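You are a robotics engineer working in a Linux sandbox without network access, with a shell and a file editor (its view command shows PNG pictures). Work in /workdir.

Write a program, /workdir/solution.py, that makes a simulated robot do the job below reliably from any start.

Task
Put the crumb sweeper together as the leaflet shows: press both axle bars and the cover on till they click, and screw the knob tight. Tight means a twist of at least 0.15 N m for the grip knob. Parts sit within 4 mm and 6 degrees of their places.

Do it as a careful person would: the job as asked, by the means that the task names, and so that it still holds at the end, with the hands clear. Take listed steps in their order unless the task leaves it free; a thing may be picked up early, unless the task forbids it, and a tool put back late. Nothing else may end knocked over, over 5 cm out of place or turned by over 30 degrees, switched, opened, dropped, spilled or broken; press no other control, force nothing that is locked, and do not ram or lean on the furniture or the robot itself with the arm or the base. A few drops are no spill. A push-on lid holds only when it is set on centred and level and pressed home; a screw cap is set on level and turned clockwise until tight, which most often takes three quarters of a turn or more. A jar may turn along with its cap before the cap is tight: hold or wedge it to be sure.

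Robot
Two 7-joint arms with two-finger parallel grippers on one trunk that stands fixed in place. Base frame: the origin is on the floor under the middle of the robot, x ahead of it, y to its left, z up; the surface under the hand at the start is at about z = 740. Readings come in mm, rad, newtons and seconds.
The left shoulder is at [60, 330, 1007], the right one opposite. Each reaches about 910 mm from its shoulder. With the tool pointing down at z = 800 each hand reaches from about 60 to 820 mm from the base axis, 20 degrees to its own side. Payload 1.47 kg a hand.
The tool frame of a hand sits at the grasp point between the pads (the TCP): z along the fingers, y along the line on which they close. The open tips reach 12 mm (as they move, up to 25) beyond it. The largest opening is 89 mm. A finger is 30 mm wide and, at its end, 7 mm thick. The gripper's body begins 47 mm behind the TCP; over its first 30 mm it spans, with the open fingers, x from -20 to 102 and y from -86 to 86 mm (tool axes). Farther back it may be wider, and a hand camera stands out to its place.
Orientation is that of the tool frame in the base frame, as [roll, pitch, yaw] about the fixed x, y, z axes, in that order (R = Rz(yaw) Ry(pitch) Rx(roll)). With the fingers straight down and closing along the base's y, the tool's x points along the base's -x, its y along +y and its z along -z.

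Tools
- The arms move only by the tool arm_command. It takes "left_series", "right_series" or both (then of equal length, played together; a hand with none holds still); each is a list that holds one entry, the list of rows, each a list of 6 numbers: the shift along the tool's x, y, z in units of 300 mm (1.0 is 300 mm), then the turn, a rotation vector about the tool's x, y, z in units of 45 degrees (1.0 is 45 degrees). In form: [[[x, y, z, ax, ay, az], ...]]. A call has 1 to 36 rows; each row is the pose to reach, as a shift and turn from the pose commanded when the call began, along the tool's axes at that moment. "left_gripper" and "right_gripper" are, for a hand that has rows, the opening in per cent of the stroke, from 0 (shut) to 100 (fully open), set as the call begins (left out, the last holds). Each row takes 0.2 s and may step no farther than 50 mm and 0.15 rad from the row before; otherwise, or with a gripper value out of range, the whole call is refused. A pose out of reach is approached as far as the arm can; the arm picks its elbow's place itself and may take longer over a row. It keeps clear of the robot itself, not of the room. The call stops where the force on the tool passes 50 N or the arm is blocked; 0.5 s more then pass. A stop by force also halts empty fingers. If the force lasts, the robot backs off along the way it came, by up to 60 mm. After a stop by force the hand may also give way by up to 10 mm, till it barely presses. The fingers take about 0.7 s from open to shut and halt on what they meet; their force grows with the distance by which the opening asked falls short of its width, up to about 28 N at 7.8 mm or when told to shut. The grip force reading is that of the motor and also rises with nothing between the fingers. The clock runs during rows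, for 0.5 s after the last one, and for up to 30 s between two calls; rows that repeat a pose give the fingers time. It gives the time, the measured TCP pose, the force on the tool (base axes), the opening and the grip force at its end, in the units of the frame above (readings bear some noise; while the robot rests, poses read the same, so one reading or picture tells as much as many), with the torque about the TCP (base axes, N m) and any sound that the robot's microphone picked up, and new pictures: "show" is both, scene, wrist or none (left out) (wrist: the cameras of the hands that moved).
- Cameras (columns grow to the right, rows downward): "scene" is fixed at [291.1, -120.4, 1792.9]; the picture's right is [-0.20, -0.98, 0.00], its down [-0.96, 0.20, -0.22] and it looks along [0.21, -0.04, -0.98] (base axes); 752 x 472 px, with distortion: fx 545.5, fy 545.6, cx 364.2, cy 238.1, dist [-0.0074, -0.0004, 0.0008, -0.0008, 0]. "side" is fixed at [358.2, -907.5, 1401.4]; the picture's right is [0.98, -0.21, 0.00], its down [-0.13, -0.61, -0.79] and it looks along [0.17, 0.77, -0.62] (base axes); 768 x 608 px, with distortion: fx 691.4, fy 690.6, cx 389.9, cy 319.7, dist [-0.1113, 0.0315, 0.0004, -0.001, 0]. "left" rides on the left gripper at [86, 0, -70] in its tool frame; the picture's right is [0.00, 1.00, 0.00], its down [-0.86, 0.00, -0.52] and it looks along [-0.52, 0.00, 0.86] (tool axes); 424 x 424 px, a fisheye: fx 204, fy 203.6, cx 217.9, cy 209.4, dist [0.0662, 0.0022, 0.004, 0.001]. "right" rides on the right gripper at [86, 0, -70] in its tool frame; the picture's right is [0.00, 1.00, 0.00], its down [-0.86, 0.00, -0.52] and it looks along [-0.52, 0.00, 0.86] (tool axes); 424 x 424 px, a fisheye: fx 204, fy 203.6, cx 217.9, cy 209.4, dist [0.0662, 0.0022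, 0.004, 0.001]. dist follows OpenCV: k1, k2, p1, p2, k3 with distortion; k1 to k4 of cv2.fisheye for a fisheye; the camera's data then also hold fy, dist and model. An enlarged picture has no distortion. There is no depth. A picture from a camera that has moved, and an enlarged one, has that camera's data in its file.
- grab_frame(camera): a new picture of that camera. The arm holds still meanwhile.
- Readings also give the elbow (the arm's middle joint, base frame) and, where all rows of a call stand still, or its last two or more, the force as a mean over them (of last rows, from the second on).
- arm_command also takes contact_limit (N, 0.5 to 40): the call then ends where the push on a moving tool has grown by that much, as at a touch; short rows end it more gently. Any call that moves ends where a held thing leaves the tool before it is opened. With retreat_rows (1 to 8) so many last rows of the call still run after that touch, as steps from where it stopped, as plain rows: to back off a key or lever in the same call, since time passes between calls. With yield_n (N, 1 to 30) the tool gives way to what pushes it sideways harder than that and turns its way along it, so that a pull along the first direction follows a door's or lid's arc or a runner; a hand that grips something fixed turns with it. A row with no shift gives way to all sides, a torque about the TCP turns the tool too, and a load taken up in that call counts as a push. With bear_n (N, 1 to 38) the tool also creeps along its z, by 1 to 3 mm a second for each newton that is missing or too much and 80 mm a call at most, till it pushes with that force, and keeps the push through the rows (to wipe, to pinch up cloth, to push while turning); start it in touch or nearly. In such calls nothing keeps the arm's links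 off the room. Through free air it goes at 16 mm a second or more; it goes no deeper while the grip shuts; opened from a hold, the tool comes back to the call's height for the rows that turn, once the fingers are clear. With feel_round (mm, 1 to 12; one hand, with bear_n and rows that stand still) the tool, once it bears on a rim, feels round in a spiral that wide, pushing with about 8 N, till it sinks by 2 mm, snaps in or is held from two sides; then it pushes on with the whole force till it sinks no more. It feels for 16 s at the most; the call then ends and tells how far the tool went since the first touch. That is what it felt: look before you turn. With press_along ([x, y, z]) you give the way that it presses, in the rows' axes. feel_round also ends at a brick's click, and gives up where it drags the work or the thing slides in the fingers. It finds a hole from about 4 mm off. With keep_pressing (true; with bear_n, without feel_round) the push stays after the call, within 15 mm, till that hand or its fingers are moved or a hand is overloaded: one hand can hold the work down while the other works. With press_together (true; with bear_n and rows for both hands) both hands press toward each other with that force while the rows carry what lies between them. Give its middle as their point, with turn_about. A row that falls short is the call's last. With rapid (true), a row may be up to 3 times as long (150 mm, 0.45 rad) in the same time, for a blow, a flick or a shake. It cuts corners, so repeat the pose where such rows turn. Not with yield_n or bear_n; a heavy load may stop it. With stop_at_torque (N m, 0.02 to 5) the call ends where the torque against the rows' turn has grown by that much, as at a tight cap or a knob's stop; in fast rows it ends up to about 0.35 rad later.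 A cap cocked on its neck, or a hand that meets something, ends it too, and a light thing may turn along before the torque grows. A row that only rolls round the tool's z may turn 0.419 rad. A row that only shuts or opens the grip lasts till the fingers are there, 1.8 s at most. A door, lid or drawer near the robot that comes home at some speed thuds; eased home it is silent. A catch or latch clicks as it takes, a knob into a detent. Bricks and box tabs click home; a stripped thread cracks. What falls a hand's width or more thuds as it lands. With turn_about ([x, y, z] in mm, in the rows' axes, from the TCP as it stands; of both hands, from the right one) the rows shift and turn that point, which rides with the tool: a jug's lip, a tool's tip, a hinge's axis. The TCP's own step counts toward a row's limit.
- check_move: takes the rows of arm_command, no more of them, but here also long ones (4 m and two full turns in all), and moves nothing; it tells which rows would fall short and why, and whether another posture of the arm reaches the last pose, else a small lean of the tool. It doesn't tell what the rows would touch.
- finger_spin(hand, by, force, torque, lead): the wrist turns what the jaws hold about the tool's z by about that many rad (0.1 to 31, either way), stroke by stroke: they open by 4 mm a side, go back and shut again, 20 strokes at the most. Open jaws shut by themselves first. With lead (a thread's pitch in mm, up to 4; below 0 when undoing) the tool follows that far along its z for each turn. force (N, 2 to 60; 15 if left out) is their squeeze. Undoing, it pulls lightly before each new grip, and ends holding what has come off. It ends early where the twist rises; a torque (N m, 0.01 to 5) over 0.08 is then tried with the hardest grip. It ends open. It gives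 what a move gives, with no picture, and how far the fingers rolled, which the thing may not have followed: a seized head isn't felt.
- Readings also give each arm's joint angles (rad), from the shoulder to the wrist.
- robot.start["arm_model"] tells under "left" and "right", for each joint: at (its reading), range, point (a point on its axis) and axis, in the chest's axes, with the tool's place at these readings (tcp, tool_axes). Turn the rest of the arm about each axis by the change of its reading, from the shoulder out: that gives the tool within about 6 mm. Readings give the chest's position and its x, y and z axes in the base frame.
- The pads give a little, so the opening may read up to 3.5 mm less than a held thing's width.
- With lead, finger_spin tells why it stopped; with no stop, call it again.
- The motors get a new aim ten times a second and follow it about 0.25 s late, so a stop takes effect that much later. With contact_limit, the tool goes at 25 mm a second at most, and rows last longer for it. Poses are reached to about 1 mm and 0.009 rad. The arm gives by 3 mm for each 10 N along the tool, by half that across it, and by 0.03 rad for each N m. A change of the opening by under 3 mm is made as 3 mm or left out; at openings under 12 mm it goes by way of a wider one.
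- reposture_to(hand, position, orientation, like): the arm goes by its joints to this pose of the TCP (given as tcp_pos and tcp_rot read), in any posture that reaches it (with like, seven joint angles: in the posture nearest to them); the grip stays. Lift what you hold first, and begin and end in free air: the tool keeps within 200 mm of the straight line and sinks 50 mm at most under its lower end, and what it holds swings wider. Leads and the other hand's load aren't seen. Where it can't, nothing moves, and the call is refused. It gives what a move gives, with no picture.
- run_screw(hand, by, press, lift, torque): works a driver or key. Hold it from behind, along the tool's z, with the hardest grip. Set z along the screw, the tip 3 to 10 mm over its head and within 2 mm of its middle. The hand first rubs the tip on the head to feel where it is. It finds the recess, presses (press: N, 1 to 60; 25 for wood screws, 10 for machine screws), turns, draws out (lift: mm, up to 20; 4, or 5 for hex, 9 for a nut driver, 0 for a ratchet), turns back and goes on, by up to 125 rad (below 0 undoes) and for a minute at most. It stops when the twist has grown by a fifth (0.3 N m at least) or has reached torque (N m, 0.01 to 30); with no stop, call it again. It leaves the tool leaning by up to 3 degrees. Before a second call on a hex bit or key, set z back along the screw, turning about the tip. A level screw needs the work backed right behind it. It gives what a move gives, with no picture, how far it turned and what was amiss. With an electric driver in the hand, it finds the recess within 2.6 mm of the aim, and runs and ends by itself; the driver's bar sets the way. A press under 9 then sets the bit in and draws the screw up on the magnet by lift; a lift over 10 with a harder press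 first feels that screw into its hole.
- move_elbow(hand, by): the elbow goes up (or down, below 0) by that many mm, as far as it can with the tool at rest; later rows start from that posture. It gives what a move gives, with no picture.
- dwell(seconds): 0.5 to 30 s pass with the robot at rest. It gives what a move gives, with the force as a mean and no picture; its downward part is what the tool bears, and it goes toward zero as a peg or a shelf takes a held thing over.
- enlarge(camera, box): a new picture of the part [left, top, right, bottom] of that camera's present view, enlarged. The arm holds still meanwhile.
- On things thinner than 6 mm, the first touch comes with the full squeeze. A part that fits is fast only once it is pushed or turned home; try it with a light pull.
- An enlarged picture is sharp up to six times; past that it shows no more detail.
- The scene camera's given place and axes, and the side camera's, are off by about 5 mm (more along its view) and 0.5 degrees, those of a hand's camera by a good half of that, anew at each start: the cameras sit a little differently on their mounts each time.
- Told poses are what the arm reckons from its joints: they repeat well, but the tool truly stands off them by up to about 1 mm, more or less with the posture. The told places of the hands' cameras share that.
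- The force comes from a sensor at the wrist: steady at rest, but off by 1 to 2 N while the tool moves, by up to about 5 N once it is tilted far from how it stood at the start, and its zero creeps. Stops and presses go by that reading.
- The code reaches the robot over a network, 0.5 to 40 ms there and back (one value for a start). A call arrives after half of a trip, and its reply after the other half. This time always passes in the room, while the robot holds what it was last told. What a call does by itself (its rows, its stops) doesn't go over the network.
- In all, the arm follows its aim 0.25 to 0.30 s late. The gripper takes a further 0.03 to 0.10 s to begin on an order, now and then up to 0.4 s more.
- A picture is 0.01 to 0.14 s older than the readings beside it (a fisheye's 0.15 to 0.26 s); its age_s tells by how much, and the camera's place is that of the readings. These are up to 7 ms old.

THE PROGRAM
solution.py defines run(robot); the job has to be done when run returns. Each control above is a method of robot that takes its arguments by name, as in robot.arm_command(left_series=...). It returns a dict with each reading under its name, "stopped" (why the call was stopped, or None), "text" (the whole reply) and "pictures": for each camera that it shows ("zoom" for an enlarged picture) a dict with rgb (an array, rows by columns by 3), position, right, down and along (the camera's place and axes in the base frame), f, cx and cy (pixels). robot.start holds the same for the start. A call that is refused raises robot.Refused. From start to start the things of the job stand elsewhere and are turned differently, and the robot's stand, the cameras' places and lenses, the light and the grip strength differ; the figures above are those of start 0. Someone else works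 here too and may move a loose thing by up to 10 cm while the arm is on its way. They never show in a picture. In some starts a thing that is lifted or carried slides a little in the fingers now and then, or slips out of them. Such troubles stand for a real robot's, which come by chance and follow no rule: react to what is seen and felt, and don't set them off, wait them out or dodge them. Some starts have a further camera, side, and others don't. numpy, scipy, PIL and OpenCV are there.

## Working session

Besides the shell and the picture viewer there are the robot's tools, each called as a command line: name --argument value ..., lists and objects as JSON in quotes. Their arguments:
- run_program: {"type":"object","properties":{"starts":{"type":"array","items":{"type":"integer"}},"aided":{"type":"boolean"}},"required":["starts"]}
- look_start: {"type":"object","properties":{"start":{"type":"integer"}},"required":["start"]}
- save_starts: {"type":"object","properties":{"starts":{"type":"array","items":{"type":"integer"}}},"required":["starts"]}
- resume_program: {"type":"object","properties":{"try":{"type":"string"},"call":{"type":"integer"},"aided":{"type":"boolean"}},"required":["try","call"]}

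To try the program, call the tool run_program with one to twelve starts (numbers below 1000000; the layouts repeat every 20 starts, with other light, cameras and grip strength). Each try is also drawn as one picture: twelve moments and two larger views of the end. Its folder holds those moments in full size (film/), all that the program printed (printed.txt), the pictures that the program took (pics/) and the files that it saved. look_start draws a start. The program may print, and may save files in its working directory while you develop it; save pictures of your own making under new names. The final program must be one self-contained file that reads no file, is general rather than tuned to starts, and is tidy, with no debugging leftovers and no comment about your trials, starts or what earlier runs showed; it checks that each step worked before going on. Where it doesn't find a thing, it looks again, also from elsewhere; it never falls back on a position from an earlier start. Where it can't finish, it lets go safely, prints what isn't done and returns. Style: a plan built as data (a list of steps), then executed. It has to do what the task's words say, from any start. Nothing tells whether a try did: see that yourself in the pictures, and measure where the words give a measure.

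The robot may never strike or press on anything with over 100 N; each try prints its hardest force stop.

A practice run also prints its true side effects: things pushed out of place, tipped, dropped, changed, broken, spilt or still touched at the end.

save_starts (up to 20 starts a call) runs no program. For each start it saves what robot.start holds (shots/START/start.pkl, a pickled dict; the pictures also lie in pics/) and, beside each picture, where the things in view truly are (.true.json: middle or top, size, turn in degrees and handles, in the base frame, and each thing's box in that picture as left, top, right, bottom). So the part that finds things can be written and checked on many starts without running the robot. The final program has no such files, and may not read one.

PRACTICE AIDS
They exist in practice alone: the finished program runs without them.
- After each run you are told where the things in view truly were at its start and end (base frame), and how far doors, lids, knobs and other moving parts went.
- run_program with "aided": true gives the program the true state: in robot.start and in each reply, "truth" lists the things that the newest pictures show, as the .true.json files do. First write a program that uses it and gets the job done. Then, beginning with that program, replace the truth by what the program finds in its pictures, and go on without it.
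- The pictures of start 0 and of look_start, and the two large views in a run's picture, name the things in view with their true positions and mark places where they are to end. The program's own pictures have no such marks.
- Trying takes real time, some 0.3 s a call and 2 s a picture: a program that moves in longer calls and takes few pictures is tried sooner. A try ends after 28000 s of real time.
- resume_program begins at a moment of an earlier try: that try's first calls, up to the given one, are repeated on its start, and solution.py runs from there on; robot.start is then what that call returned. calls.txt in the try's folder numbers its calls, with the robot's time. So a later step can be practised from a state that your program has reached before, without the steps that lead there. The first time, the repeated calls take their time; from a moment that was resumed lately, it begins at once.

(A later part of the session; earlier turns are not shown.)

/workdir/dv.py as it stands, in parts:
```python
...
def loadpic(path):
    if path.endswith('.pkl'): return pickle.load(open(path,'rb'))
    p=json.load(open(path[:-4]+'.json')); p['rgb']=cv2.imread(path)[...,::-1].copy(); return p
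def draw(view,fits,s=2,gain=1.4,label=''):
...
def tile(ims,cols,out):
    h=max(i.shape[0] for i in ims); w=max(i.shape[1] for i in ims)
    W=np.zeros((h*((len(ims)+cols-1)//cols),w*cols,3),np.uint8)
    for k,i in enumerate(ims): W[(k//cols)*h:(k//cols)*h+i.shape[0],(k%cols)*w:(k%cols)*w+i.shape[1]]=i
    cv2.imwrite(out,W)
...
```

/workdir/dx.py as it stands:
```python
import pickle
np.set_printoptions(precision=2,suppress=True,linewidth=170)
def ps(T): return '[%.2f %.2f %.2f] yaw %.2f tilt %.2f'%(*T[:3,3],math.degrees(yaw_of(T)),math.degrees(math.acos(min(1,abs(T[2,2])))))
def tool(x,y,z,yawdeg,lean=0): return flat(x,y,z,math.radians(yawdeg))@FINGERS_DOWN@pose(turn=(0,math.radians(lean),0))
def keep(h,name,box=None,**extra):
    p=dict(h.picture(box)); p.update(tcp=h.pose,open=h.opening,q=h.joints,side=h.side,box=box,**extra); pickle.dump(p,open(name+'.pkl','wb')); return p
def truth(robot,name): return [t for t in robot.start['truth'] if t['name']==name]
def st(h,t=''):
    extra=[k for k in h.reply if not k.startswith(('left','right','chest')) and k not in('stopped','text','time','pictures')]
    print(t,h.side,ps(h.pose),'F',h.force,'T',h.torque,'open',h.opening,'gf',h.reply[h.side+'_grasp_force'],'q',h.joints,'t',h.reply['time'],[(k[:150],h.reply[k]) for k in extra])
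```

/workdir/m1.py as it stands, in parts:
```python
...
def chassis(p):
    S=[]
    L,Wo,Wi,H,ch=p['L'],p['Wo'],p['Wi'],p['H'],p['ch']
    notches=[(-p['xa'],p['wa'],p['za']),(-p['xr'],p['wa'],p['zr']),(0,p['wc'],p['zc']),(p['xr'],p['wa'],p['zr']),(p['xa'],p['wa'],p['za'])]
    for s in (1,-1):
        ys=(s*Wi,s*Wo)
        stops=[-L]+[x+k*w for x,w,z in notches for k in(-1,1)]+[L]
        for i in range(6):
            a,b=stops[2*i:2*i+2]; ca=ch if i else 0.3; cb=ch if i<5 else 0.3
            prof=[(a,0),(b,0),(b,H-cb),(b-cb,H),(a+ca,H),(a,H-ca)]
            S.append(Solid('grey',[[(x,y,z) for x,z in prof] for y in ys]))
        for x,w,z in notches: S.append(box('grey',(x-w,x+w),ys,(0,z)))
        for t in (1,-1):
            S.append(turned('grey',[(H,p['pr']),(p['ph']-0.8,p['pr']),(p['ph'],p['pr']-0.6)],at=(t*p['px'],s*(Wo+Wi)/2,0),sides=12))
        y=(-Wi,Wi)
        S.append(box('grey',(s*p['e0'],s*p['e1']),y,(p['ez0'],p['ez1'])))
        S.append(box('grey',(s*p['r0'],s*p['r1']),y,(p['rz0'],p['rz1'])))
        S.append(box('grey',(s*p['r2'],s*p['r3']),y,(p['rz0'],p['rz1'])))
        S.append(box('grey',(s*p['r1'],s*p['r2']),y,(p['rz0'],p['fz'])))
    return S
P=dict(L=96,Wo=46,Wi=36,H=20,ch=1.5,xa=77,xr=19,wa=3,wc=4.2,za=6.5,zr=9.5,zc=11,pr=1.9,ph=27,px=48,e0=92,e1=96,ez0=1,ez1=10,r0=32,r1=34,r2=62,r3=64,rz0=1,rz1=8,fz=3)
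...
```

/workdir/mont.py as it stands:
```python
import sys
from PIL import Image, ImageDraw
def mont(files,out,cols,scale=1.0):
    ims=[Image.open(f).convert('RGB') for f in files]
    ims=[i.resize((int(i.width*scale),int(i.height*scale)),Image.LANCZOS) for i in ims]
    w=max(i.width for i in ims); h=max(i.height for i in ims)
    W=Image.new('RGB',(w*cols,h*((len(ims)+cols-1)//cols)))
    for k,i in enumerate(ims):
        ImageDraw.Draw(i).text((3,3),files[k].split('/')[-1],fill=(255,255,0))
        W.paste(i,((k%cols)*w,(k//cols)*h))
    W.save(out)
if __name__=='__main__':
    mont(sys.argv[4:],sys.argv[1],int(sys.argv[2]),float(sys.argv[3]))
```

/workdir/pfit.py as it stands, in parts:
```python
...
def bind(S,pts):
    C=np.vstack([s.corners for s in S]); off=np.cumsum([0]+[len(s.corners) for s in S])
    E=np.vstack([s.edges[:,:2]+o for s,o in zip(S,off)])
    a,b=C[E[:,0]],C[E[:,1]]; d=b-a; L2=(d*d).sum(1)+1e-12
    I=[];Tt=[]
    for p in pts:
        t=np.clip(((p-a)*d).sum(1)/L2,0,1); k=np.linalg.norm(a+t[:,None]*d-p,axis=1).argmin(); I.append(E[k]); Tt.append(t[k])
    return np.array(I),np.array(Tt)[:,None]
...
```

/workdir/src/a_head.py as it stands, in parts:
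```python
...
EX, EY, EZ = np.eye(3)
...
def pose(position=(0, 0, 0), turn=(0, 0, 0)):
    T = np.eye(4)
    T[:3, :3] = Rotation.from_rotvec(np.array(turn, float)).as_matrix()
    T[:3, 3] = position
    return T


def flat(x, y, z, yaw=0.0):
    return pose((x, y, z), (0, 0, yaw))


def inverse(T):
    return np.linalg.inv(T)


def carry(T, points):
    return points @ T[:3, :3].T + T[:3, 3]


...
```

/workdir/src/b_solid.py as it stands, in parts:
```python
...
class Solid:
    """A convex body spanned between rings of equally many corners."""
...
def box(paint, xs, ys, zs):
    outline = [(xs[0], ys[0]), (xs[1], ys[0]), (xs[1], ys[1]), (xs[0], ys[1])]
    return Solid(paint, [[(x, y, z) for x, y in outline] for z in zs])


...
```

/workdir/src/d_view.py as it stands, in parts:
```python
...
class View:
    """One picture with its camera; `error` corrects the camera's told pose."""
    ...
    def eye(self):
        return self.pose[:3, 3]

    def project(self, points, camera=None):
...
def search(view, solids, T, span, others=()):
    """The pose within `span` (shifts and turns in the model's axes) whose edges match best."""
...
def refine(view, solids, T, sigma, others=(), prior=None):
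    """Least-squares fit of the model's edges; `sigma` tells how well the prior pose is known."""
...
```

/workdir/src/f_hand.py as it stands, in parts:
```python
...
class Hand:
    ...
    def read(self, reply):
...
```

run_program --starts '[7,2,9]' --aided true

```text
start 7: the program ran to its end; ended at 99 s after 71 calls; force stops 0; side effects: none; picture: runs/007_start7/film.png
truly, at the start (base frame, mm): sweeper chassis middle [510.0, 27.0, 754.0], turned 180.0 degrees; wheel axle middle [386.0, 189.0, 749.0], turned -126.0 degrees; brush roller middle [593.0, 123.0, 752.0], turned -90.0 degrees; crumb pan middle [690.0, 283.0, 752.0], turned -25.0 degrees; wheel axle middle [581.0, 251.0, 749.0], turned -52.0 degrees; brush roller middle [439.0, 368.0, 752.0], turned -141.0 degrees; crumb pan middle [571.0, -81.0, 752.0], turned 45.0 degrees; brush comb middle [566.0, 378.0, 751.0], turned 53.0 degrees; axle bar middle [377.0, -17.0, 745.0], turned -89.0 degrees; axle bar middle [319.0, 10.0, 745.0], turned -90.0 degrees; sweeper cover middle [589.0, -239.0, 762.0], turned 157.0 degrees; grip knob middle [340.0, -212.0, 757.0], turned 92.0 degrees
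truly, at the end (base frame, mm): sweeper chassis middle [510.0, 27.0, 754.0], turned 180.0 degrees; wheel axle middle [386.0, 189.0, 749.0], turned -126.0 degrees; brush roller middle [593.0, 123.0, 752.0], turned -90.0 degrees; crumb pan middle [690.0, 283.0, 752.0], turned -25.0 degrees; wheel axle middle [581.0, 251.0, 749.0], turned -52.0 degrees; brush roller middle [439.0, 368.0, 752.0], turned -141.0 degrees; crumb pan middle [571.0, -81.0, 752.0], turned 45.0 degrees; brush comb middle [566.0, 378.0, 751.0], turned 53.0 degrees; axle bar middle [377.0, -17.0, 745.0], turned -89.0 degrees; axle bar middle [319.0, 10.0, 745.0], turned -90.0 degrees; sweeper cover middle [589.0, -239.0, 762.0], turned 157.0 degrees; grip knob middle [340.0, -212.0, 757.0], turned 92.0 degrees; tasting cup middle [355.0, -790.0, 757.0], turned -90.0 degrees; funnel lid middle [445.0, -800.0, 748.0], turned -90.0 degrees; filter disc middle [540.0, -805.0, 767.0], turned -90.0 degrees; tasting cup middle [355.0, -865.0, 757.0], turned -90.0 degrees
0, 61.0], 'yaw': -90.0, 'tilt': 0, 'foot_top_z': [740.0, 801.0]}, {'name': 'white dish', 'centre': [585.0, 795.0, 748.0], 'size': [170.0, 160.0, 16.0], 'yaw': -90.0, 'tilt': 0, 'foot_top_z': [740.0, 756.0]}])]
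elbow right [529.90 24.40 860.20] yaw 173.26 tilt 0.02 F [ 0.5  0.  -0.4] T [0.02 0.07 0.  ] open 88.8 gf 0.0 q [ 0.25  0.55  0.48  1.67 -0.29  0.99 -2.19] t 78.0 [('truth', [{'name': 'sweeper chassis', 'centre': [510.0, 27.0, 754.0], 'size': [192.0, 92.0, 27.0], 'yaw': 180.0, 'tilt': 0, 'foot_top_z': [740.0, 767.0]}, {'name': 'wheel axle', 'centre': [386.0, 189.0, 749.0], 'size': [18.0, 90.0, 18.0], 'yaw': -126.0, 'tilt': 0, 'foot_top_z': [740.0, 758.0]}, {'name': 'brush roller', 'centre': [593.0, 123.0, 752.0], 'size': [24.0, 90.0, 24.0], 'yaw': -90.0, 'tilt': 0, 'foot_top_z': [740.0, 764.0]}, {'name': 'crumb pan', 'centre': [690.0, 283.0, 752.0], 'size': [27.0, 70.0, 24.0], 'yaw': -25.0, 'tilt': 0, 'foot_top_z': [740.0, 764.0]}, {'name': 'wheel axle', 'centre': [581.0, 251.0, 749.0], 'size': [18.0, 90.0, 18.0], 'yaw': -52.0, 'tilt': 0, 'foot_top_z': [740.0, 758.0]}, {'name': 'brush roller', 'centre': [439.0, 368.0, 752.0], 'size': [24.0, 90.0, 24.0], 'yaw': -141.0, 'tilt': 0, 'foot_top_z': [740.0, 764.0]}, {'name': 'crumb pan', 'centre': [571.0, -81.0, 752.0], 'size': [27.0, 70.0, 24.0], 'yaw': 45.0, 'tilt': 0, 'foot_top_z': [740.0, 764.0]}, {'name': 'brush comb', 'centre': [566.0, 378.0, 751.0], 'size': [8.0, 90.0, 23.0], 'yaw': 53.0, 'tilt': 0, 'foot_top_z': [740.0, 763.0]}, {'name': 'axle bar', 'centre': [377.0, -17.0, 745.0], 'size': [186.0, 10.0, 10.0], 'yaw': -89.0, 'tilt': 0, 'foot_top_z': [740.0, 750.0]}, {'name': 'axle bar', 'centre': [319.0, 10.0, 745.0], 'size': [186.0, 10.0, 10.0], 'yaw': -90.0, 'tilt': 0, 'foot_top_z': [740.0, 750.0]}, {'name': 'sweeper cover', 'centre': [589.0, -239.0, 762.0], 'size': [199.0, 99.0, 44.0], 'yaw': 157.0, 'tilt': 0, 'foot_top_z': [740.0, 784.0]}, {'name': 'grip knob', 'centre': [340.0, -212.0, 757.0], 'size': [44.0, 44.0, 35.0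], 'yaw': 92.0, 'tilt': 0, 'foot_top_z': [740.0, 775.0]}, {'name': 'leaflet', 'centre': [835.0, 109.0, 873.0], 'size': [420.0, 193.0, 265.0], 'yaw': -91.0, 'tilt': 0, 'foot_top_z': [740.0, 1005.0]}, {'name': 'toothpick pot', 'centre': [380.0, 865.0, 770.0], 'size': [34.0, 34.0, 61.0], 'yaw': -90.0, 'tilt': 0, 'foot_top_z': [740.0, 801.0]}, {'name': 'white dish', 'centre': [585.0, 795.0, 748.0], 'size': [170.0, 160.0, 16.0], 'yaw': -90.0, 'tilt': 0, 'foot_top_z': [740.0, 756.0]}])]

start 2: the program ran to its end; ended at 98 s after 71 calls; force stops 0; side effects: none; picture: runs/007_start2/film.png
truly, at the start (base frame, mm): sweeper chassis middle [495.0, 13.0, 754.0], turned -88.0 degrees; wheel axle middle [615.0, -41.0, 749.0], turned -54.0 degrees; brush roller middle [348.0, 329.0, 752.0], turned -109.0 degrees; crumb pan middle [631.0, 275.0, 752.0], turned -97.0 degrees; wheel axle middle [353.0, 255.0, 749.0], turned -118.0 degrees; brush roller middle [632.0, 43.0, 752.0], turned 85.0 degrees; crumb pan middle [461.0, 224.0, 752.0], turned -24.0 degrees; brush comb middle [444.0, 320.0, 751.0], turned 159.0 degrees; axle bar middle [289.0, 39.0, 745.0], turned -82.0 degrees; axle bar middle [343.0, 35.0, 745.0], turned -96.0 degrees; sweeper cover middle [498.0, -217.0, 762.0], turned 173.0 degrees; grip knob middle [323.0, -193.0, 757.0], turned -155.0 degrees; leaflet middle [802.0, 39.0, 873.0], turned -93.0 degrees
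truly, at the end (base frame, mm): sweeper chassis middle [495.0, 13.0, 754.0], turned -88.0 degrees; wheel axle middle [615.0, -41.0, 749.0], turned -54.0 degrees; brush roller middle [348.0, 329.0, 752.0], turned -109.0 degrees; crumb pan middle [631.0, 275.0, 752.0], turned -97.0 degrees; wheel axle middle [353.0, 255.0, 749.0], turned -118.0 degrees; brush roller middle [632.0, 43.0, 752.0], turned 85.0 degrees; crumb pan middle [461.0, 224.0, 752.0], turned -24.0 degrees; brush comb middle [444.0, 320.0, 751.0], turned 159.0 degrees; axle bar middle [289.0, 39.0, 745.0], turned -82.0 degrees; axle bar middle [343.0, 35.0, 745.0], turned -96.0 degrees; sweeper cover middle [498.0, -217.0, 762.0], turned 173.0 degrees; grip knob middle [323.0, -193.0, 757.0], turned -155.0 degrees; tasting cup middle [355.0, -790.0, 757.0], turned -90.0 degrees; funnel lid middle [445.0, -800.0, 748.0], turned -90.0 degrees; filter disc middle [540.0, -805.0, 767.0], turned -90.0 degrees; tasting cup middle [355.0, -865.0, 757.0], turned -90.0 degrees
61.0], 'yaw': -90.0, 'tilt': 0, 'foot_top_z': [740.0, 801.0]}, {'name': 'white dish', 'centre': [585.0, 795.0, 748.0], 'size': [170.0, 160.0, 16.0], 'yaw': -90.0, 'tilt': 0, 'foot_top_z': [740.0, 756.0]}])]
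elbow right [514.70 10.70 859.70] yaw 173.49 tilt 0.12 F [ 0.1 -0.2  0.1] T [ 0.03  0.01 -0.01] open 88.8 gf 0.0 q [ 0.32  0.46  0.38  1.77 -0.21  0.94 -2.25] t 76.1 [('truth', [{'name': 'sweeper chassis', 'centre': [495.0, 13.0, 754.0], 'size': [192.0, 92.0, 27.0], 'yaw': -88.0, 'tilt': 0, 'foot_top_z': [740.0, 767.0]}, {'name': 'wheel axle', 'centre': [615.0, -41.0, 749.0], 'size': [18.0, 90.0, 18.0], 'yaw': -54.0, 'tilt': 0, 'foot_top_z': [740.0, 758.0]}, {'name': 'brush roller', 'centre': [348.0, 329.0, 752.0], 'size': [24.0, 90.0, 24.0], 'yaw': -109.0, 'tilt': 0, 'foot_top_z': [740.0, 764.0]}, {'name': 'crumb pan', 'centre': [631.0, 275.0, 752.0], 'size': [27.0, 70.0, 24.0], 'yaw': -97.0, 'tilt': 0, 'foot_top_z': [740.0, 764.0]}, {'name': 'wheel axle', 'centre': [353.0, 255.0, 749.0], 'size': [18.0, 90.0, 18.0], 'yaw': -118.0, 'tilt': 0, 'foot_top_z': [740.0, 758.0]}, {'name': 'brush roller', 'centre': [632.0, 43.0, 752.0], 'size': [24.0, 90.0, 24.0], 'yaw': 85.0, 'tilt': 0, 'foot_top_z': [740.0, 764.0]}, {'name': 'crumb pan', 'centre': [461.0, 224.0, 752.0], 'size': [27.0, 70.0, 24.0], 'yaw': -24.0, 'tilt': 0, 'foot_top_z': [740.0, 764.0]}, {'name': 'brush comb', 'centre': [444.0, 320.0, 751.0], 'size': [8.0, 90.0, 23.0], 'yaw': 159.0, 'tilt': 0, 'foot_top_z': [740.0, 763.0]}, {'name': 'axle bar', 'centre': [289.0, 39.0, 745.0], 'size': [186.0, 10.0, 10.0], 'yaw': -82.0, 'tilt': 0, 'foot_top_z': [740.0, 750.0]}, {'name': 'axle bar', 'centre': [343.0, 35.0, 745.0], 'size': [186.0, 10.0, 10.0], 'yaw': -96.0, 'tilt': 0, 'foot_top_z': [740.0, 750.0]}, {'name': 'sweeper cover', 'centre': [498.0, -217.0, 762.0], 'size': [199.0, 99.0, 44.0], 'yaw': 173.0, 'tilt': 0, 'foot_top_z': [740.0, 784.0]}, {'name': 'grip knob', 'centre': [323.0, -193.0, 757.0], 'size': [44.0, 44.0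, 35.0], 'yaw': -155.0, 'tilt': 0, 'foot_top_z': [740.0, 775.0]}, {'name': 'leaflet', 'centre': [802.0, 39.0, 873.0], 'size': [420.0, 193.0, 265.0], 'yaw': -93.0, 'tilt': 0, 'foot_top_z': [740.0, 1005.0]}, {'name': 'toothpick pot', 'centre': [380.0, 865.0, 770.0], 'size': [34.0, 34.0, 61.0], 'yaw': -90.0, 'tilt': 0, 'foot_top_z': [740.0, 801.0]}, {'name': 'white dish', 'centre': [585.0, 795.0, 748.0], 'size': [170.0, 160.0, 16.0], 'yaw': -90.0, 'tilt': 0, 'foot_top_z': [740.0, 756.0]}])]

start 9: the program ran to its end; ended at 97 s after 70 calls; force stops 0; side effects: none; picture: runs/007_start9/film.png
truly, at the start (base frame, mm): sweeper chassis middle [428.0, -85.0, 754.0], turned -97.0 degrees; wheel axle middle [406.0, 315.0, 749.0], turned -138.0 degrees; brush roller middle [584.0, -73.0, 752.0], turned -58.0 degrees; crumb pan middle [583.0, 293.0, 752.0], turned -59.0 degrees; wheel axle middle [343.0, 94.0, 749.0], turned 160.0 degrees; brush roller middle [477.0, 141.0, 752.0], turned 10.0 degrees; crumb pan middle [568.0, 159.0, 752.0], turned -83.0 degrees; brush comb middle [409.0, 132.0, 751.0], turned -167.0 degrees; axle bar middle [339.0, -83.0, 745.0], turned -83.0 degrees; axle bar middle [278.0, -13.0, 745.0], turned 93.0 degrees; sweeper cover middle [511.0, -363.0, 762.0], turned 61.0 degrees; grip knob middle [563.0, -191.0, 757.0], turned -95.0 degrees
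truly, at the end (base frame, mm): sweeper chassis middle [428.0, -85.0, 754.0], turned -97.0 degrees; wheel axle middle [406.0, 315.0, 749.0], turned -138.0 degrees; brush roller middle [584.0, -73.0, 752.0], turned -58.0 degrees; crumb pan middle [583.0, 293.0, 752.0], turned -59.0 degrees; wheel axle middle [343.0, 94.0, 749.0], turned 160.0 degrees; brush roller middle [477.0, 141.0, 752.0], turned 10.0 degrees; crumb pan middle [568.0, 159.0, 752.0], turned -83.0 degrees; brush comb middle [409.0, 132.0, 751.0], turned -167.0 degrees; axle bar middle [339.0, -83.0, 745.0], turned -83.0 degrees; axle bar middle [278.0, -13.0, 745.0], turned 93.0 degrees; sweeper cover middle [511.0, -363.0, 762.0], turned 61.0 degrees; grip knob middle [563.0, -191.0, 757.0], turned -95.0 degrees; white dish middle [535.0, 745.0, 748.0], turned -90.0 degrees; tasting cup middle [305.0, -840.0, 757.0], turned -90.0 degrees; funnel lid middle [395.0, -850.0, 748.0], turned -90.0 degrees; filter disc middle [490.0, -855.0, 767.0], turned -90.0 degrees
, 35.0], 'yaw': -95.0, 'tilt': 0, 'foot_top_z': [740.0, 775.0]}, {'name': 'leaflet', 'centre': [804.0, -7.0, 873.0], 'size': [420.0, 193.0, 265.0], 'yaw': -84.0, 'tilt': 0, 'foot_top_z': [740.0, 1005.0]}, {'name': 'white dish', 'centre': [535.0, 745.0, 748.0], 'size': [170.0, 160.0, 16.0], 'yaw': -90.0, 'tilt': 0, 'foot_top_z': [740.0, 756.0]}])]
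elbow right [447.80 -88.60 860.40] yaw 168.51 tilt 0.24 F [ 0.  -0.2 -0.2] T [ 0.03  0.   -0.01] open 88.9 gf 0.0 q [ 0.27  0.11  0.29  2.24 -0.05  0.8  -2.35] t 76.6 [('truth', [{'name': 'sweeper chassis', 'centre': [428.0, -85.0, 754.0], 'size': [192.0, 92.0, 27.0], 'yaw': -97.0, 'tilt': 0, 'foot_top_z': [740.0, 767.0]}, {'name': 'wheel axle', 'centre': [406.0, 315.0, 749.0], 'size': [18.0, 90.0, 18.0], 'yaw': -138.0, 'tilt': 0, 'foot_top_z': [740.0, 758.0]}, {'name': 'brush roller', 'centre': [584.0, -73.0, 752.0], 'size': [24.0, 90.0, 24.0], 'yaw': -58.0, 'tilt': 0, 'foot_top_z': [740.0, 764.0]}, {'name': 'crumb pan', 'centre': [583.0, 293.0, 752.0], 'size': [27.0, 70.0, 24.0], 'yaw': -59.0, 'tilt': 0, 'foot_top_z': [740.0, 764.0]}, {'name': 'wheel axle', 'centre': [343.0, 94.0, 749.0], 'size': [18.0, 90.0, 18.0], 'yaw': 160.0, 'tilt': 0, 'foot_top_z': [740.0, 758.0]}, {'name': 'brush roller', 'centre': [477.0, 141.0, 752.0], 'size': [24.0, 90.0, 24.0], 'yaw': 10.0, 'tilt': 0, 'foot_top_z': [740.0, 764.0]}, {'name': 'crumb pan', 'centre': [568.0, 159.0, 752.0], 'size': [27.0, 70.0, 24.0], 'yaw': -83.0, 'tilt': 0, 'foot_top_z': [740.0, 764.0]}, {'name': 'brush comb', 'centre': [409.0, 132.0, 751.0], 'size': [8.0, 90.0, 23.0], 'yaw': -167.0, 'tilt': 0, 'foot_top_z': [740.0, 763.0]}, {'name': 'axle bar', 'centre': [339.0, -83.0, 745.0], 'size': [186.0, 10.0, 10.0], 'yaw': -83.0, 'tilt': 0, 'foot_top_z': [740.0, 750.0]}, {'name': 'axle bar', 'centre': [278.0, -13.0, 745.0], 'size': [186.0, 10.0, 10.0], 'yaw': 93.0, 'tilt': 0, 'foot_top_z': [740.0, 750.0]}, {'name': 'sweeper cover', 'centre': [511.0, -363.0, 762.0], 'size': [199.0, 99.0, 44.0], 'yaw': 61.0, 'tilt': 0, 'foot_top_z': [740.0, 784.0]}, {'name': 'grip knob', 'centre': [563.0, -191.0, 757.0], 'size': [44.0, 44.0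, 35.0], 'yaw': -95.0, 'tilt': 0, 'foot_top_z': [740.0, 775.0]}, {'name': 'leaflet', 'centre': [804.0, -7.0, 873.0], 'size': [420.0, 193.0, 265.0], 'yaw': -84.0, 'tilt': 0, 'foot_top_z': [740.0, 1005.0]}, {'name': 'white dish', 'centre': [535.0, 745.0, 748.0], 'size': [170.0, 160.0, 16.0], 'yaw': -90.0, 'tilt': 0, 'foot_top_z': [740.0, 756.0]}])]
```

```bash
cd /workdir; sed -i "s/not in('stopped','text','time','pictures')/not in('stopped','text','time','pictures','truth')/" dx.py; grep -o '^[^[]*\[[^]]*\] yaw [-0-9.]* tilt [0-9.]*\|q \[[^]]*\]' runs/007_start7/printed.txt | paste - - | cut -c1-150
cat > m3.py <<'E'
__name__='x'; exec(open('m1.py').read().replace("ca=ch if i else 0.3; cb=ch if i<5 else 0.3","ca=ch if i else p['ce']; cb=ch if i<5 else p['ce']")); exec(open('pfit.py').read())
P.update(ch=2,ce=1.5,xa=77,wa=2.85,wc=4.35,za=6.6,zr=9.8,zc=11,pr=2,px=49,ez0=0,ez1=8.3,r0=32,r1=34,r2=62,r3=64,rz0=0,rz1=8,fz=3)
S=chassis(P)
TR={7:(510,27,180),2:(495,13,-88),9:(428,-85,-97)}
def handeye(views,fits,T0):
    def res(x):
        E=pose(x[:3],x[3:6]/100); T=T0@pose(x[6:9],x[9:12]/100); out=[]
        for i,(v,f) in enumerate(zip(views,fits)):
            d=x[12+6*i:][:6]
            out.append(((v.project(carry(pose(d[:3])@T@pose(turn=d[3:]/100),f.points),v.told@E)-f.targets)*f.across).sum(1)*np.sqrt(f.weights+1e-9)*0.5)
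            out.append(d/np.array([.2,.2,.2,.1,.1,.1]))
        out.append(x[:6]/np.array([5,5,5,.6,.6,.6])); out.append(x[8:11]/np.array([0.5,.1,.1]))
        return np.concatenate(out)
    r=least_squares(res,np.zeros(12+6*len(views))); x=r.x
    return pose(x[:3],x[3:6]/100),T0@pose(x[6:9],x[9:12]/100),x
if len(sys.argv)>1:
  cal={}
  for s in (7,2,9):
    for side in('left','right'):
        views=[View(loadpic(n)) for n in sorted(glob.glob(f'runs/007_start{s}/{side}_cal*.pkl'))]
        T0=flat(*TR[s][:2],740,math.radians(TR[s][2])); fits=[]
        for v in views:
            T=search(v,S,T0,[9,9,9,0,0,0.0]); f=refine(v,S,T,np.array([5,5,5,.02,.02,.05])); f=refine(v,S,f.pose,np.array([5,5,5,.02,.02,.05])); fits.append(f)
        E,T,x=handeye(views,fits,T0); cal[s,side]=E
        print(s,side,'E',x[:3],np.degrees(x[3:6]/100),ps(T),[round(f.support,2) for f in fits]); print(x[12:].reshape(-1,6))
        if s==7:
          for n in sorted(glob.glob(f'runs/007_start{s}/{side}_jit*.pkl')):
            p=loadpic(n); v=View(p,E); f=refine(v,S,T,np.array([5,5,.5,.002,.002,.05])); print('   jit',ps(p['tcp']),'->',ps(f.pose))
          if side=='left': tile([draw(v,[f],1.8) for v,f in zip(views,fits)],2,'v/a.png')
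  pickle.dump(cal,open('cal.pkl','wb'))
E
python3 m3.py 1
```

```text
park left [380.20 520.00 1000.50] yaw 60.10 tilt 0.09	q [ 0.07 -0.41 -0.52  2.29 -0.21  1.22  0.7 ]
park right [379.60 -520.20 999.80] yaw -59.99 tilt 0.17	q [ 0.15 -0.43 -0.6   2.29 -0.25  1.23  0.73]
-135 left [529.00 30.50 859.50] yaw -169.08 tilt 0.23	q [ 0.79  0.41 -0.24  1.83  0.13  0.92 -2.47]
-45 left [505.50 46.80 859.80] yaw -78.90 tilt 0.19	q [ 1.06  0.36 -0.53  1.95  0.23  0.89 -0.97]
45 left [491.00 23.60 860.70] yaw 10.89 tilt 0.32	q [ 1.31  0.42 -0.76  1.95  0.37  0.91  0.55]
135 left [513.90 7.60 859.60] yaw 101.13 tilt 0.31	q [ 1.46  0.65 -1.01  1.8   0.64  1.04  1.97]
elbow left [513.80 7.60 860.50] yaw 101.01 tilt 0.21	q [ 1.19  0.49 -0.65  1.82  0.35  0.95  2.15]
-135 right [512.30 46.80 860.10] yaw -96.49 tilt 0.09	q [ 0.67  0.5   0.03  1.67 -0.02  0.96  2.39]
-45 right [490.40 29.40 860.20] yaw -6.93 tilt 0.19	q [ 0.45  0.43  0.28  1.81 -0.15  0.92  0.92]
45 right [507.90 7.10 859.40] yaw 83.19 tilt 0.21	q [ 0.18  0.47  0.53  1.8  -0.28  0.95 -0.62]
135 right [529.80 24.40 860.00] yaw 173.26 tilt 0.09	q [ 0.01  0.66  0.8   1.65 -0.53  1.06 -2.05]
elbow right [529.90 24.40 860.20] yaw 173.26 tilt 0.02	q [ 0.25  0.55  0.48  1.67 -0.29  0.99 -2.19]
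7 left E [1.19 2.26 2.76] [-0.17 -0.05 -0.04] [510.22 25.38 740.01] yaw 179.62 tilt 0.02 [0.75, 0.79, 0.75, 0.83]
[[ 0.04  0.05 -0.04  0.01  0.    0.01]
 [ 0.01 -0.08 -0.07  0.01  0.    0.01]
 [-0.03  0.02  0.01  0.    0.01 -0.01]
 [-0.02  0.    0.1   0.    0.01 -0.01]]
   jit [505.50 45.70 859.70] yaw -78.90 tilt 0.19 -> [510.50 25.26 739.98] yaw 179.65 tilt 0.05
   jit [505.50 45.70 859.80] yaw -78.90 tilt 0.19 -> [510.46 25.29 739.94] yaw 179.65 tilt 0.05
   jit [505.50 45.70 859.70] yaw -78.90 tilt 0.19 -> [510.46 25.34 739.90] yaw 179.65 tilt 0.04
   jit [505.50 45.70 859.80] yaw -78.90 tilt 0.19 -> [510.46 25.31 739.96] yaw 179.67 tilt 0.06
7 right E [-3.13  1.88  8.98] [-0.1   0.05  0.05] [509.29 26.14 740.06] yaw 179.52 tilt 0.01 [0.82, 0.81, 0.87, 0.83]
[[ 0.09 -0.19 -0.01  0.01 -0.   -0.  ]
 [-0.2   0.   -0.01  0.   -0.    0.  ]
 [ 0.03  0.11  0.08 -0.    0.    0.01]
 [ 0.08  0.07 -0.05  0.01  0.01 -0.01]]
   jit [490.30 29.40 860.10] yaw -6.36 tilt 0.25 -> [508.99 26.24 739.99] yaw 179.51 tilt 0.03
   jit [490.40 29.40 860.20] yaw -6.36 tilt 0.25 -> [509.01 26.21 740.04] yaw 179.51 tilt 0.03
   jit [491.30 28.30 860.00] yaw -6.36 tilt 0.25 -> [508.88 26.25 740.00] yaw 179.53 tilt 0.03
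   jit [490.20 28.50 858.80] yaw -6.47 tilt 0.30 -> [509.03 26.32 740.24] yaw 179.51 tilt 0.04
2 left E [ 0.19 -1.26  2.05] [-0.16 -0.01 -0.  ] [493.93 13.45 740.02] yaw -87.87 tilt 0.01 [0.84, 0.82, 0.8, 0.76]
[[-0.01  0.11 -0.1  -0.02  0.    0.01]
 [-0.07  0.06  0.07  0.    0.02 -0.02]
 [ 0.23  0.02 -0.02  0.01  0.01  0.02]
 [-0.16 -0.18  0.06  0.01 -0.   -0.01]]
2 right E [ 0.32 -0.87 -0.83] [-0.27 -0.05 -0.04] [494.44 12.99 739.99] yaw -88.03 tilt 0.01 [0.85, 0.87, 0.83, 0.85]
[[-0.07  0.22  0.12  0.    0.01  0.  ]
 [ 0.22 -0.07 -0.08  0.01 -0.02 -0.01]
 [-0.07 -0.08  0.03  0.   -0.   -0.02]
 [-0.08 -0.07 -0.07 -0.02 -0.01  0.03]]
9 left E [ 0.06 -1.97  4.2 ] [0.   0.17 0.1 ] [428.90 -85.06 740.05] yaw -97.63 tilt 0.01 [0.86, 0.86, 0.81, 0.81]
[[-0.11  0.11 -0.08 -0.01 -0.02  0.05]
 [ 0.    0.13  0.08  0.    0.01 -0.03]
 [ 0.24 -0.02  0.04  0.   -0.01 -0.  ]
 [-0.13 -0.21 -0.03  0.   -0.   -0.02]]
9 right E [ 2.21  2.32 -0.84] [-0.15  0.1   0.05] [428.86 -85.04 739.98] yaw -97.46 tilt 0.01 [0.79, 0.84, 0.77, 0.8]
[[-0.02  0.05  0.02  0.    0.01 -0.01]
 [ 0.07  0.01  0.05  0.   -0.    0.01]
 [-0.01 -0.05 -0.01 -0.    0.01  0.  ]
 [-0.04 -0.01 -0.06 -0.01 -0.01  0.01]]
```

```bash
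cd /workdir; cat > m4.py <<'E'
exec(open('dv.py').read())
cal=pickle.load(open('cal.pkl','rb'))
def orth(v,T,origin,ax,ay,w,h,s,gain=3.5,gamma=0.8):
    xs=np.arange(-w/2,w/2,1/s); ys=np.arange(-h/2,h/2,1/s); X,Y=np.meshgrid(xs,ys)
    P=carry(T,np.array(origin)+X[...,None]*ax+Y[...,None]*ay)
    im=cv2.remap(v.rgb,v.project(P).astype(np.float32),None,cv2.INTER_CUBIC)
    im=np.clip(255*(im/255*gain)**gamma,0,255).astype(np.uint8)[...,::-1].copy()
    ox=np.dot(origin,ax); oy=np.dot(origin,ay)
    for x in range(int((ox-w/2)//10*10),int(ox+w/2)+1,1):
        u=int(round((x-ox+w/2)*s)); cv2.line(im,(u,0),(u,4 if x%5 else 9 if x%10 else 14),(0,255,255),1)
        if x%10==0: cv2.putText(im,str(x),(u-8,26),0,0.4,(0,255,255))
    for y in range(int((oy-h/2)//10*10),int(oy+h/2)+1,1):
        u=int(round((y-oy+h/2)*s)); cv2.line(im,(0,u),(4 if y%5 else 9 if y%10 else 14,u),(0,255,255),1)
        if y%10==0: cv2.putText(im,str(y),(16,u+4),0,0.4,(0,255,255))
    return im
if __name__=='__main__':
    ims=[]
    for n,w in (('fingz89',150),('fingz20',150)):
        p=loadpic(f'runs/007_start9/right_{n}.pkl'); v=View(p,cal[9,'right']); print(p['open'],p['f'],inverse(p['tcp'])@v.told)
        ims.append(orth(v,p['tcp'],[15,0,0],EY,-EZ,w,70,9,gain=2.5))
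    tile(ims,1,'v/a.png')
E
python3 m4.py; python3 mont.py v/b.png 2 1.6 runs/007_start9/pics/*zoom.png
```

```text
88.9 301.9 [[  0.    -0.86  -0.52  86.52]
 [  1.    -0.     0.    -0.7 ]
 [ -0.    -0.52   0.86 -70.67]
 [  0.     0.     0.     1.  ]]
20.0 633.2 [[  0.    -0.86  -0.52  86.52]
 [  1.    -0.     0.    -0.7 ]
 [ -0.    -0.52   0.86 -70.67]
 [  0.     0.     0.     1.  ]]
```

View /workdir/v/a.png

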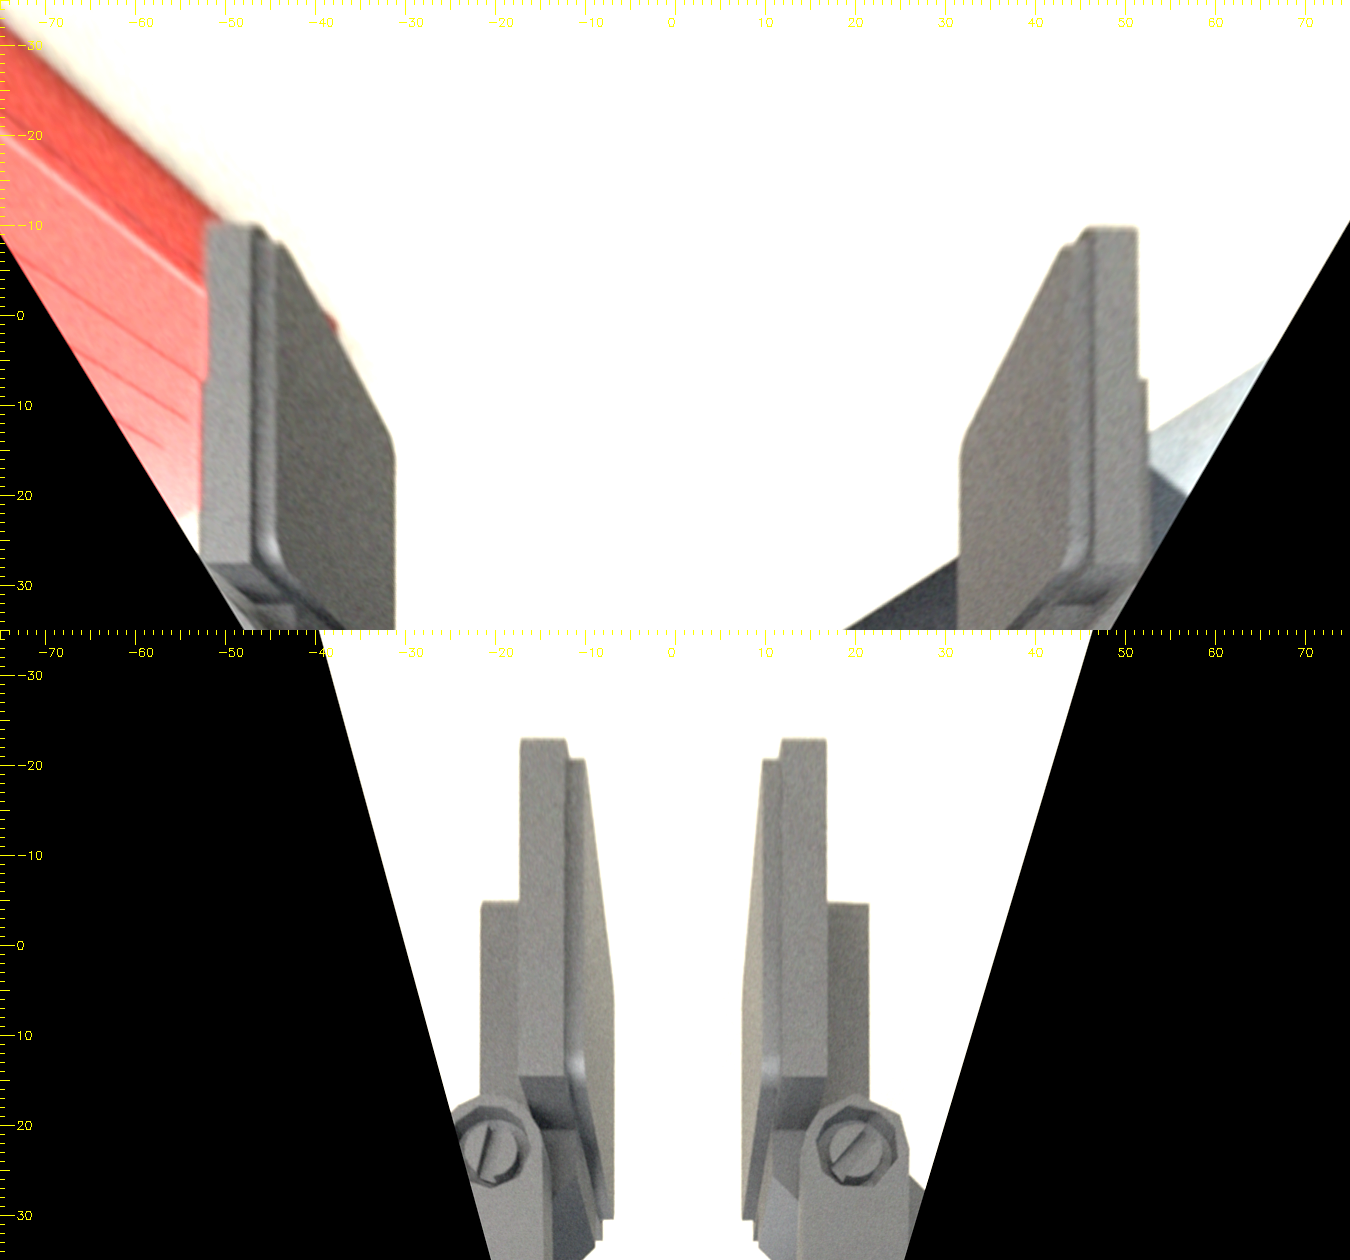

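```bash
cd /workdir; cat > m5.py <<'E'
__name__='x'; exec(open('m4.py').read()); exec(open('pfit.py').read())
def slab(paint,outline,ys): return Solid(paint,[[(x,y,z) for x,z in outline] for y in ys])
def rr(hx,z0,z1,r):
    return [(sx*(hx-r)+r*math.cos(a), (z1-r if sz>0 else z0+r)+r*math.sin(a)) for k,(sx,sz) in enumerate([(1,1),(-1,1),(-1,-1),(1,-1)]) for a in (k+np.arange(4)/3)*math.pi/2]
def fingers(p,o,tip):
    S=[]
    for s in(1,-1):
        y=o/2+p['dy']
        S.append(slab('black',rr(p['hx'],tip-p['len'],tip,p['r']),(s*(y+p['t1']),s*(y+p['t2']))))
        S.append(slab('black',rr(p['px'],tip-p['plen'],tip-p['pz'],p['pr']),(s*y,s*(y+p['t1']))))
        S.append(box('black',(-p['bx'],p['bx']),(s*(y+p['t2']),s*(y+p['t3'])),(tip-45,tip-p['bz'])))
        S.append(box('unknown',(-22,22),(s*(y-1),s*(y+45)),(-70,tip-38)))
    return S
F=dict(dy=0,hx=15,len=40,r=4,t1=2,t2=7,px=14,plen=39,pz=1,pr=4,bx=7,t3=13,bz=13,tip89=12.3,tip50=22.7,tip20=25.1,tip0=25)
if len(sys.argv)>1:
    data=[]
    for s in (7,2,9):
        for side in ('left','right'):
            for n in ('fingz89','fingz20','fing50','fing89','fing20'):
                p=loadpic(f'runs/007_start{s}/{side}_{n}.pkl'); data.append((s,side,n,p,View(p,cal[s,side])))
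    P=dict(F); free=[k for k in P if k not in('len','plen','tip0')]
    X=np.zeros((6,6)); keyi=lambda d:[(s,h) for s in (7,2,9) for h in('left','right')].index(d[:2])
    build=lambda P,d:fingers(P,d[3]['open'],P['tip'+d[2].lstrip('fingz')])
    for it in range(8):
        Ts=[d[3]['tcp']@pose(X[keyi(d)][:3],X[keyi(d)][3:]/100) for d in data]
        fits=[refine(d[4],build(P,d),T,np.array([.3,.3,.3,.002,.002,.002])*(1 if it<3 else .01)) for d,T in zip(data,Ts)]
        B=[bind(build(P,d),f.points) for d,f in zip(data,fits)]
        def res(x):
            Q=dict(P); Q.update({k:P[k]+v for k,v in zip(free,x)}); Y=X+x[len(free):].reshape(6,6)
            out=[[(Q[k]-F[k])/0.7 for k in free],(Y/np.array([.3,.3,.3,.1,.1,.1])).ravel()*3]; cache={}
            for d,f,(I,t) in zip(data,fits,B):
                kk=(d[2],d[3]['open'])
                if kk not in cache: cache[kk]=np.vstack([s.corners for s in build(Q,d)])
                C=cache[kk]; y=Y[keyi(d)]
                out.append(((d[4].project(carry(d[3]['tcp']@pose(y[:3],y[3:]/100),C[I[:,0]]*(1-t)+C[I[:,1]]*t))-f.targets)*f.across).sum(1)*np.sqrt(f.weights+1e-9))
            return np.concatenate(out)
        n=len(free)+36; r=res(np.zeros(n)); J=np.stack([(res(np.eye(n)[k]*1e-3)-r)/1e-3 for k in range(n)],1)
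        x=-np.linalg.lstsq(J,r,rcond=None)[0]; P.update({k:P[k]+v for k,v in zip(free,x)}); X=X+x[len(free):].reshape(6,6)
    print({k:round(float(v),2) for k,v in P.items()}); print(X); print([round(f.support,2) for f in fits])
    tile([draw(d[4],[f],1.4,gain=2) for d,f in zip(data,fits)][-5:],3,'v/a.png')
E
python3 m5.py 1
```

```text
{'dy': -0.01, 'hx': 15.61, 'len': 40.0, 'r': 4.07, 't1': 2.03, 't2': 6.91, 'px': 14.64, 'plen': 39.0, 'pz': 1.51, 'pr': 3.2, 'bx': 7.68, 't3': 13.85, 'bz': 11.82, 'tip89': 12.34, 'tip50': 22.91, 'tip20': 25.11, 'tip0': 25.0}
[[-0.83  0.35  0.04  0.   -0.   -0.02]
 [ 0.18  0.65 -0.14 -0.03  0.    0.02]
 [-0.4  -0.   -0.03  0.01 -0.    0.  ]
 [-0.29  0.16 -0.39 -0.02 -0.    0.04]
 [ 1.19  0.51  0.8  -0.    0.    0.01]
 [ 0.12 -0.27 -0.27 -0.01  0.    0.02]]
[0.82, 0.98, 0.94, 0.85, 0.99, 0.89, 0.98, 0.98, 0.87, 1.0, 0.81, 1.0, 0.93, 0.83, 0.99, 0.82, 0.97, 1.0, 0.81, 1.0, 0.77, 0.64, 0.91, 0.81, 0.85, 0.86, 0.99, 1.0, 0.87, 0.99]
```

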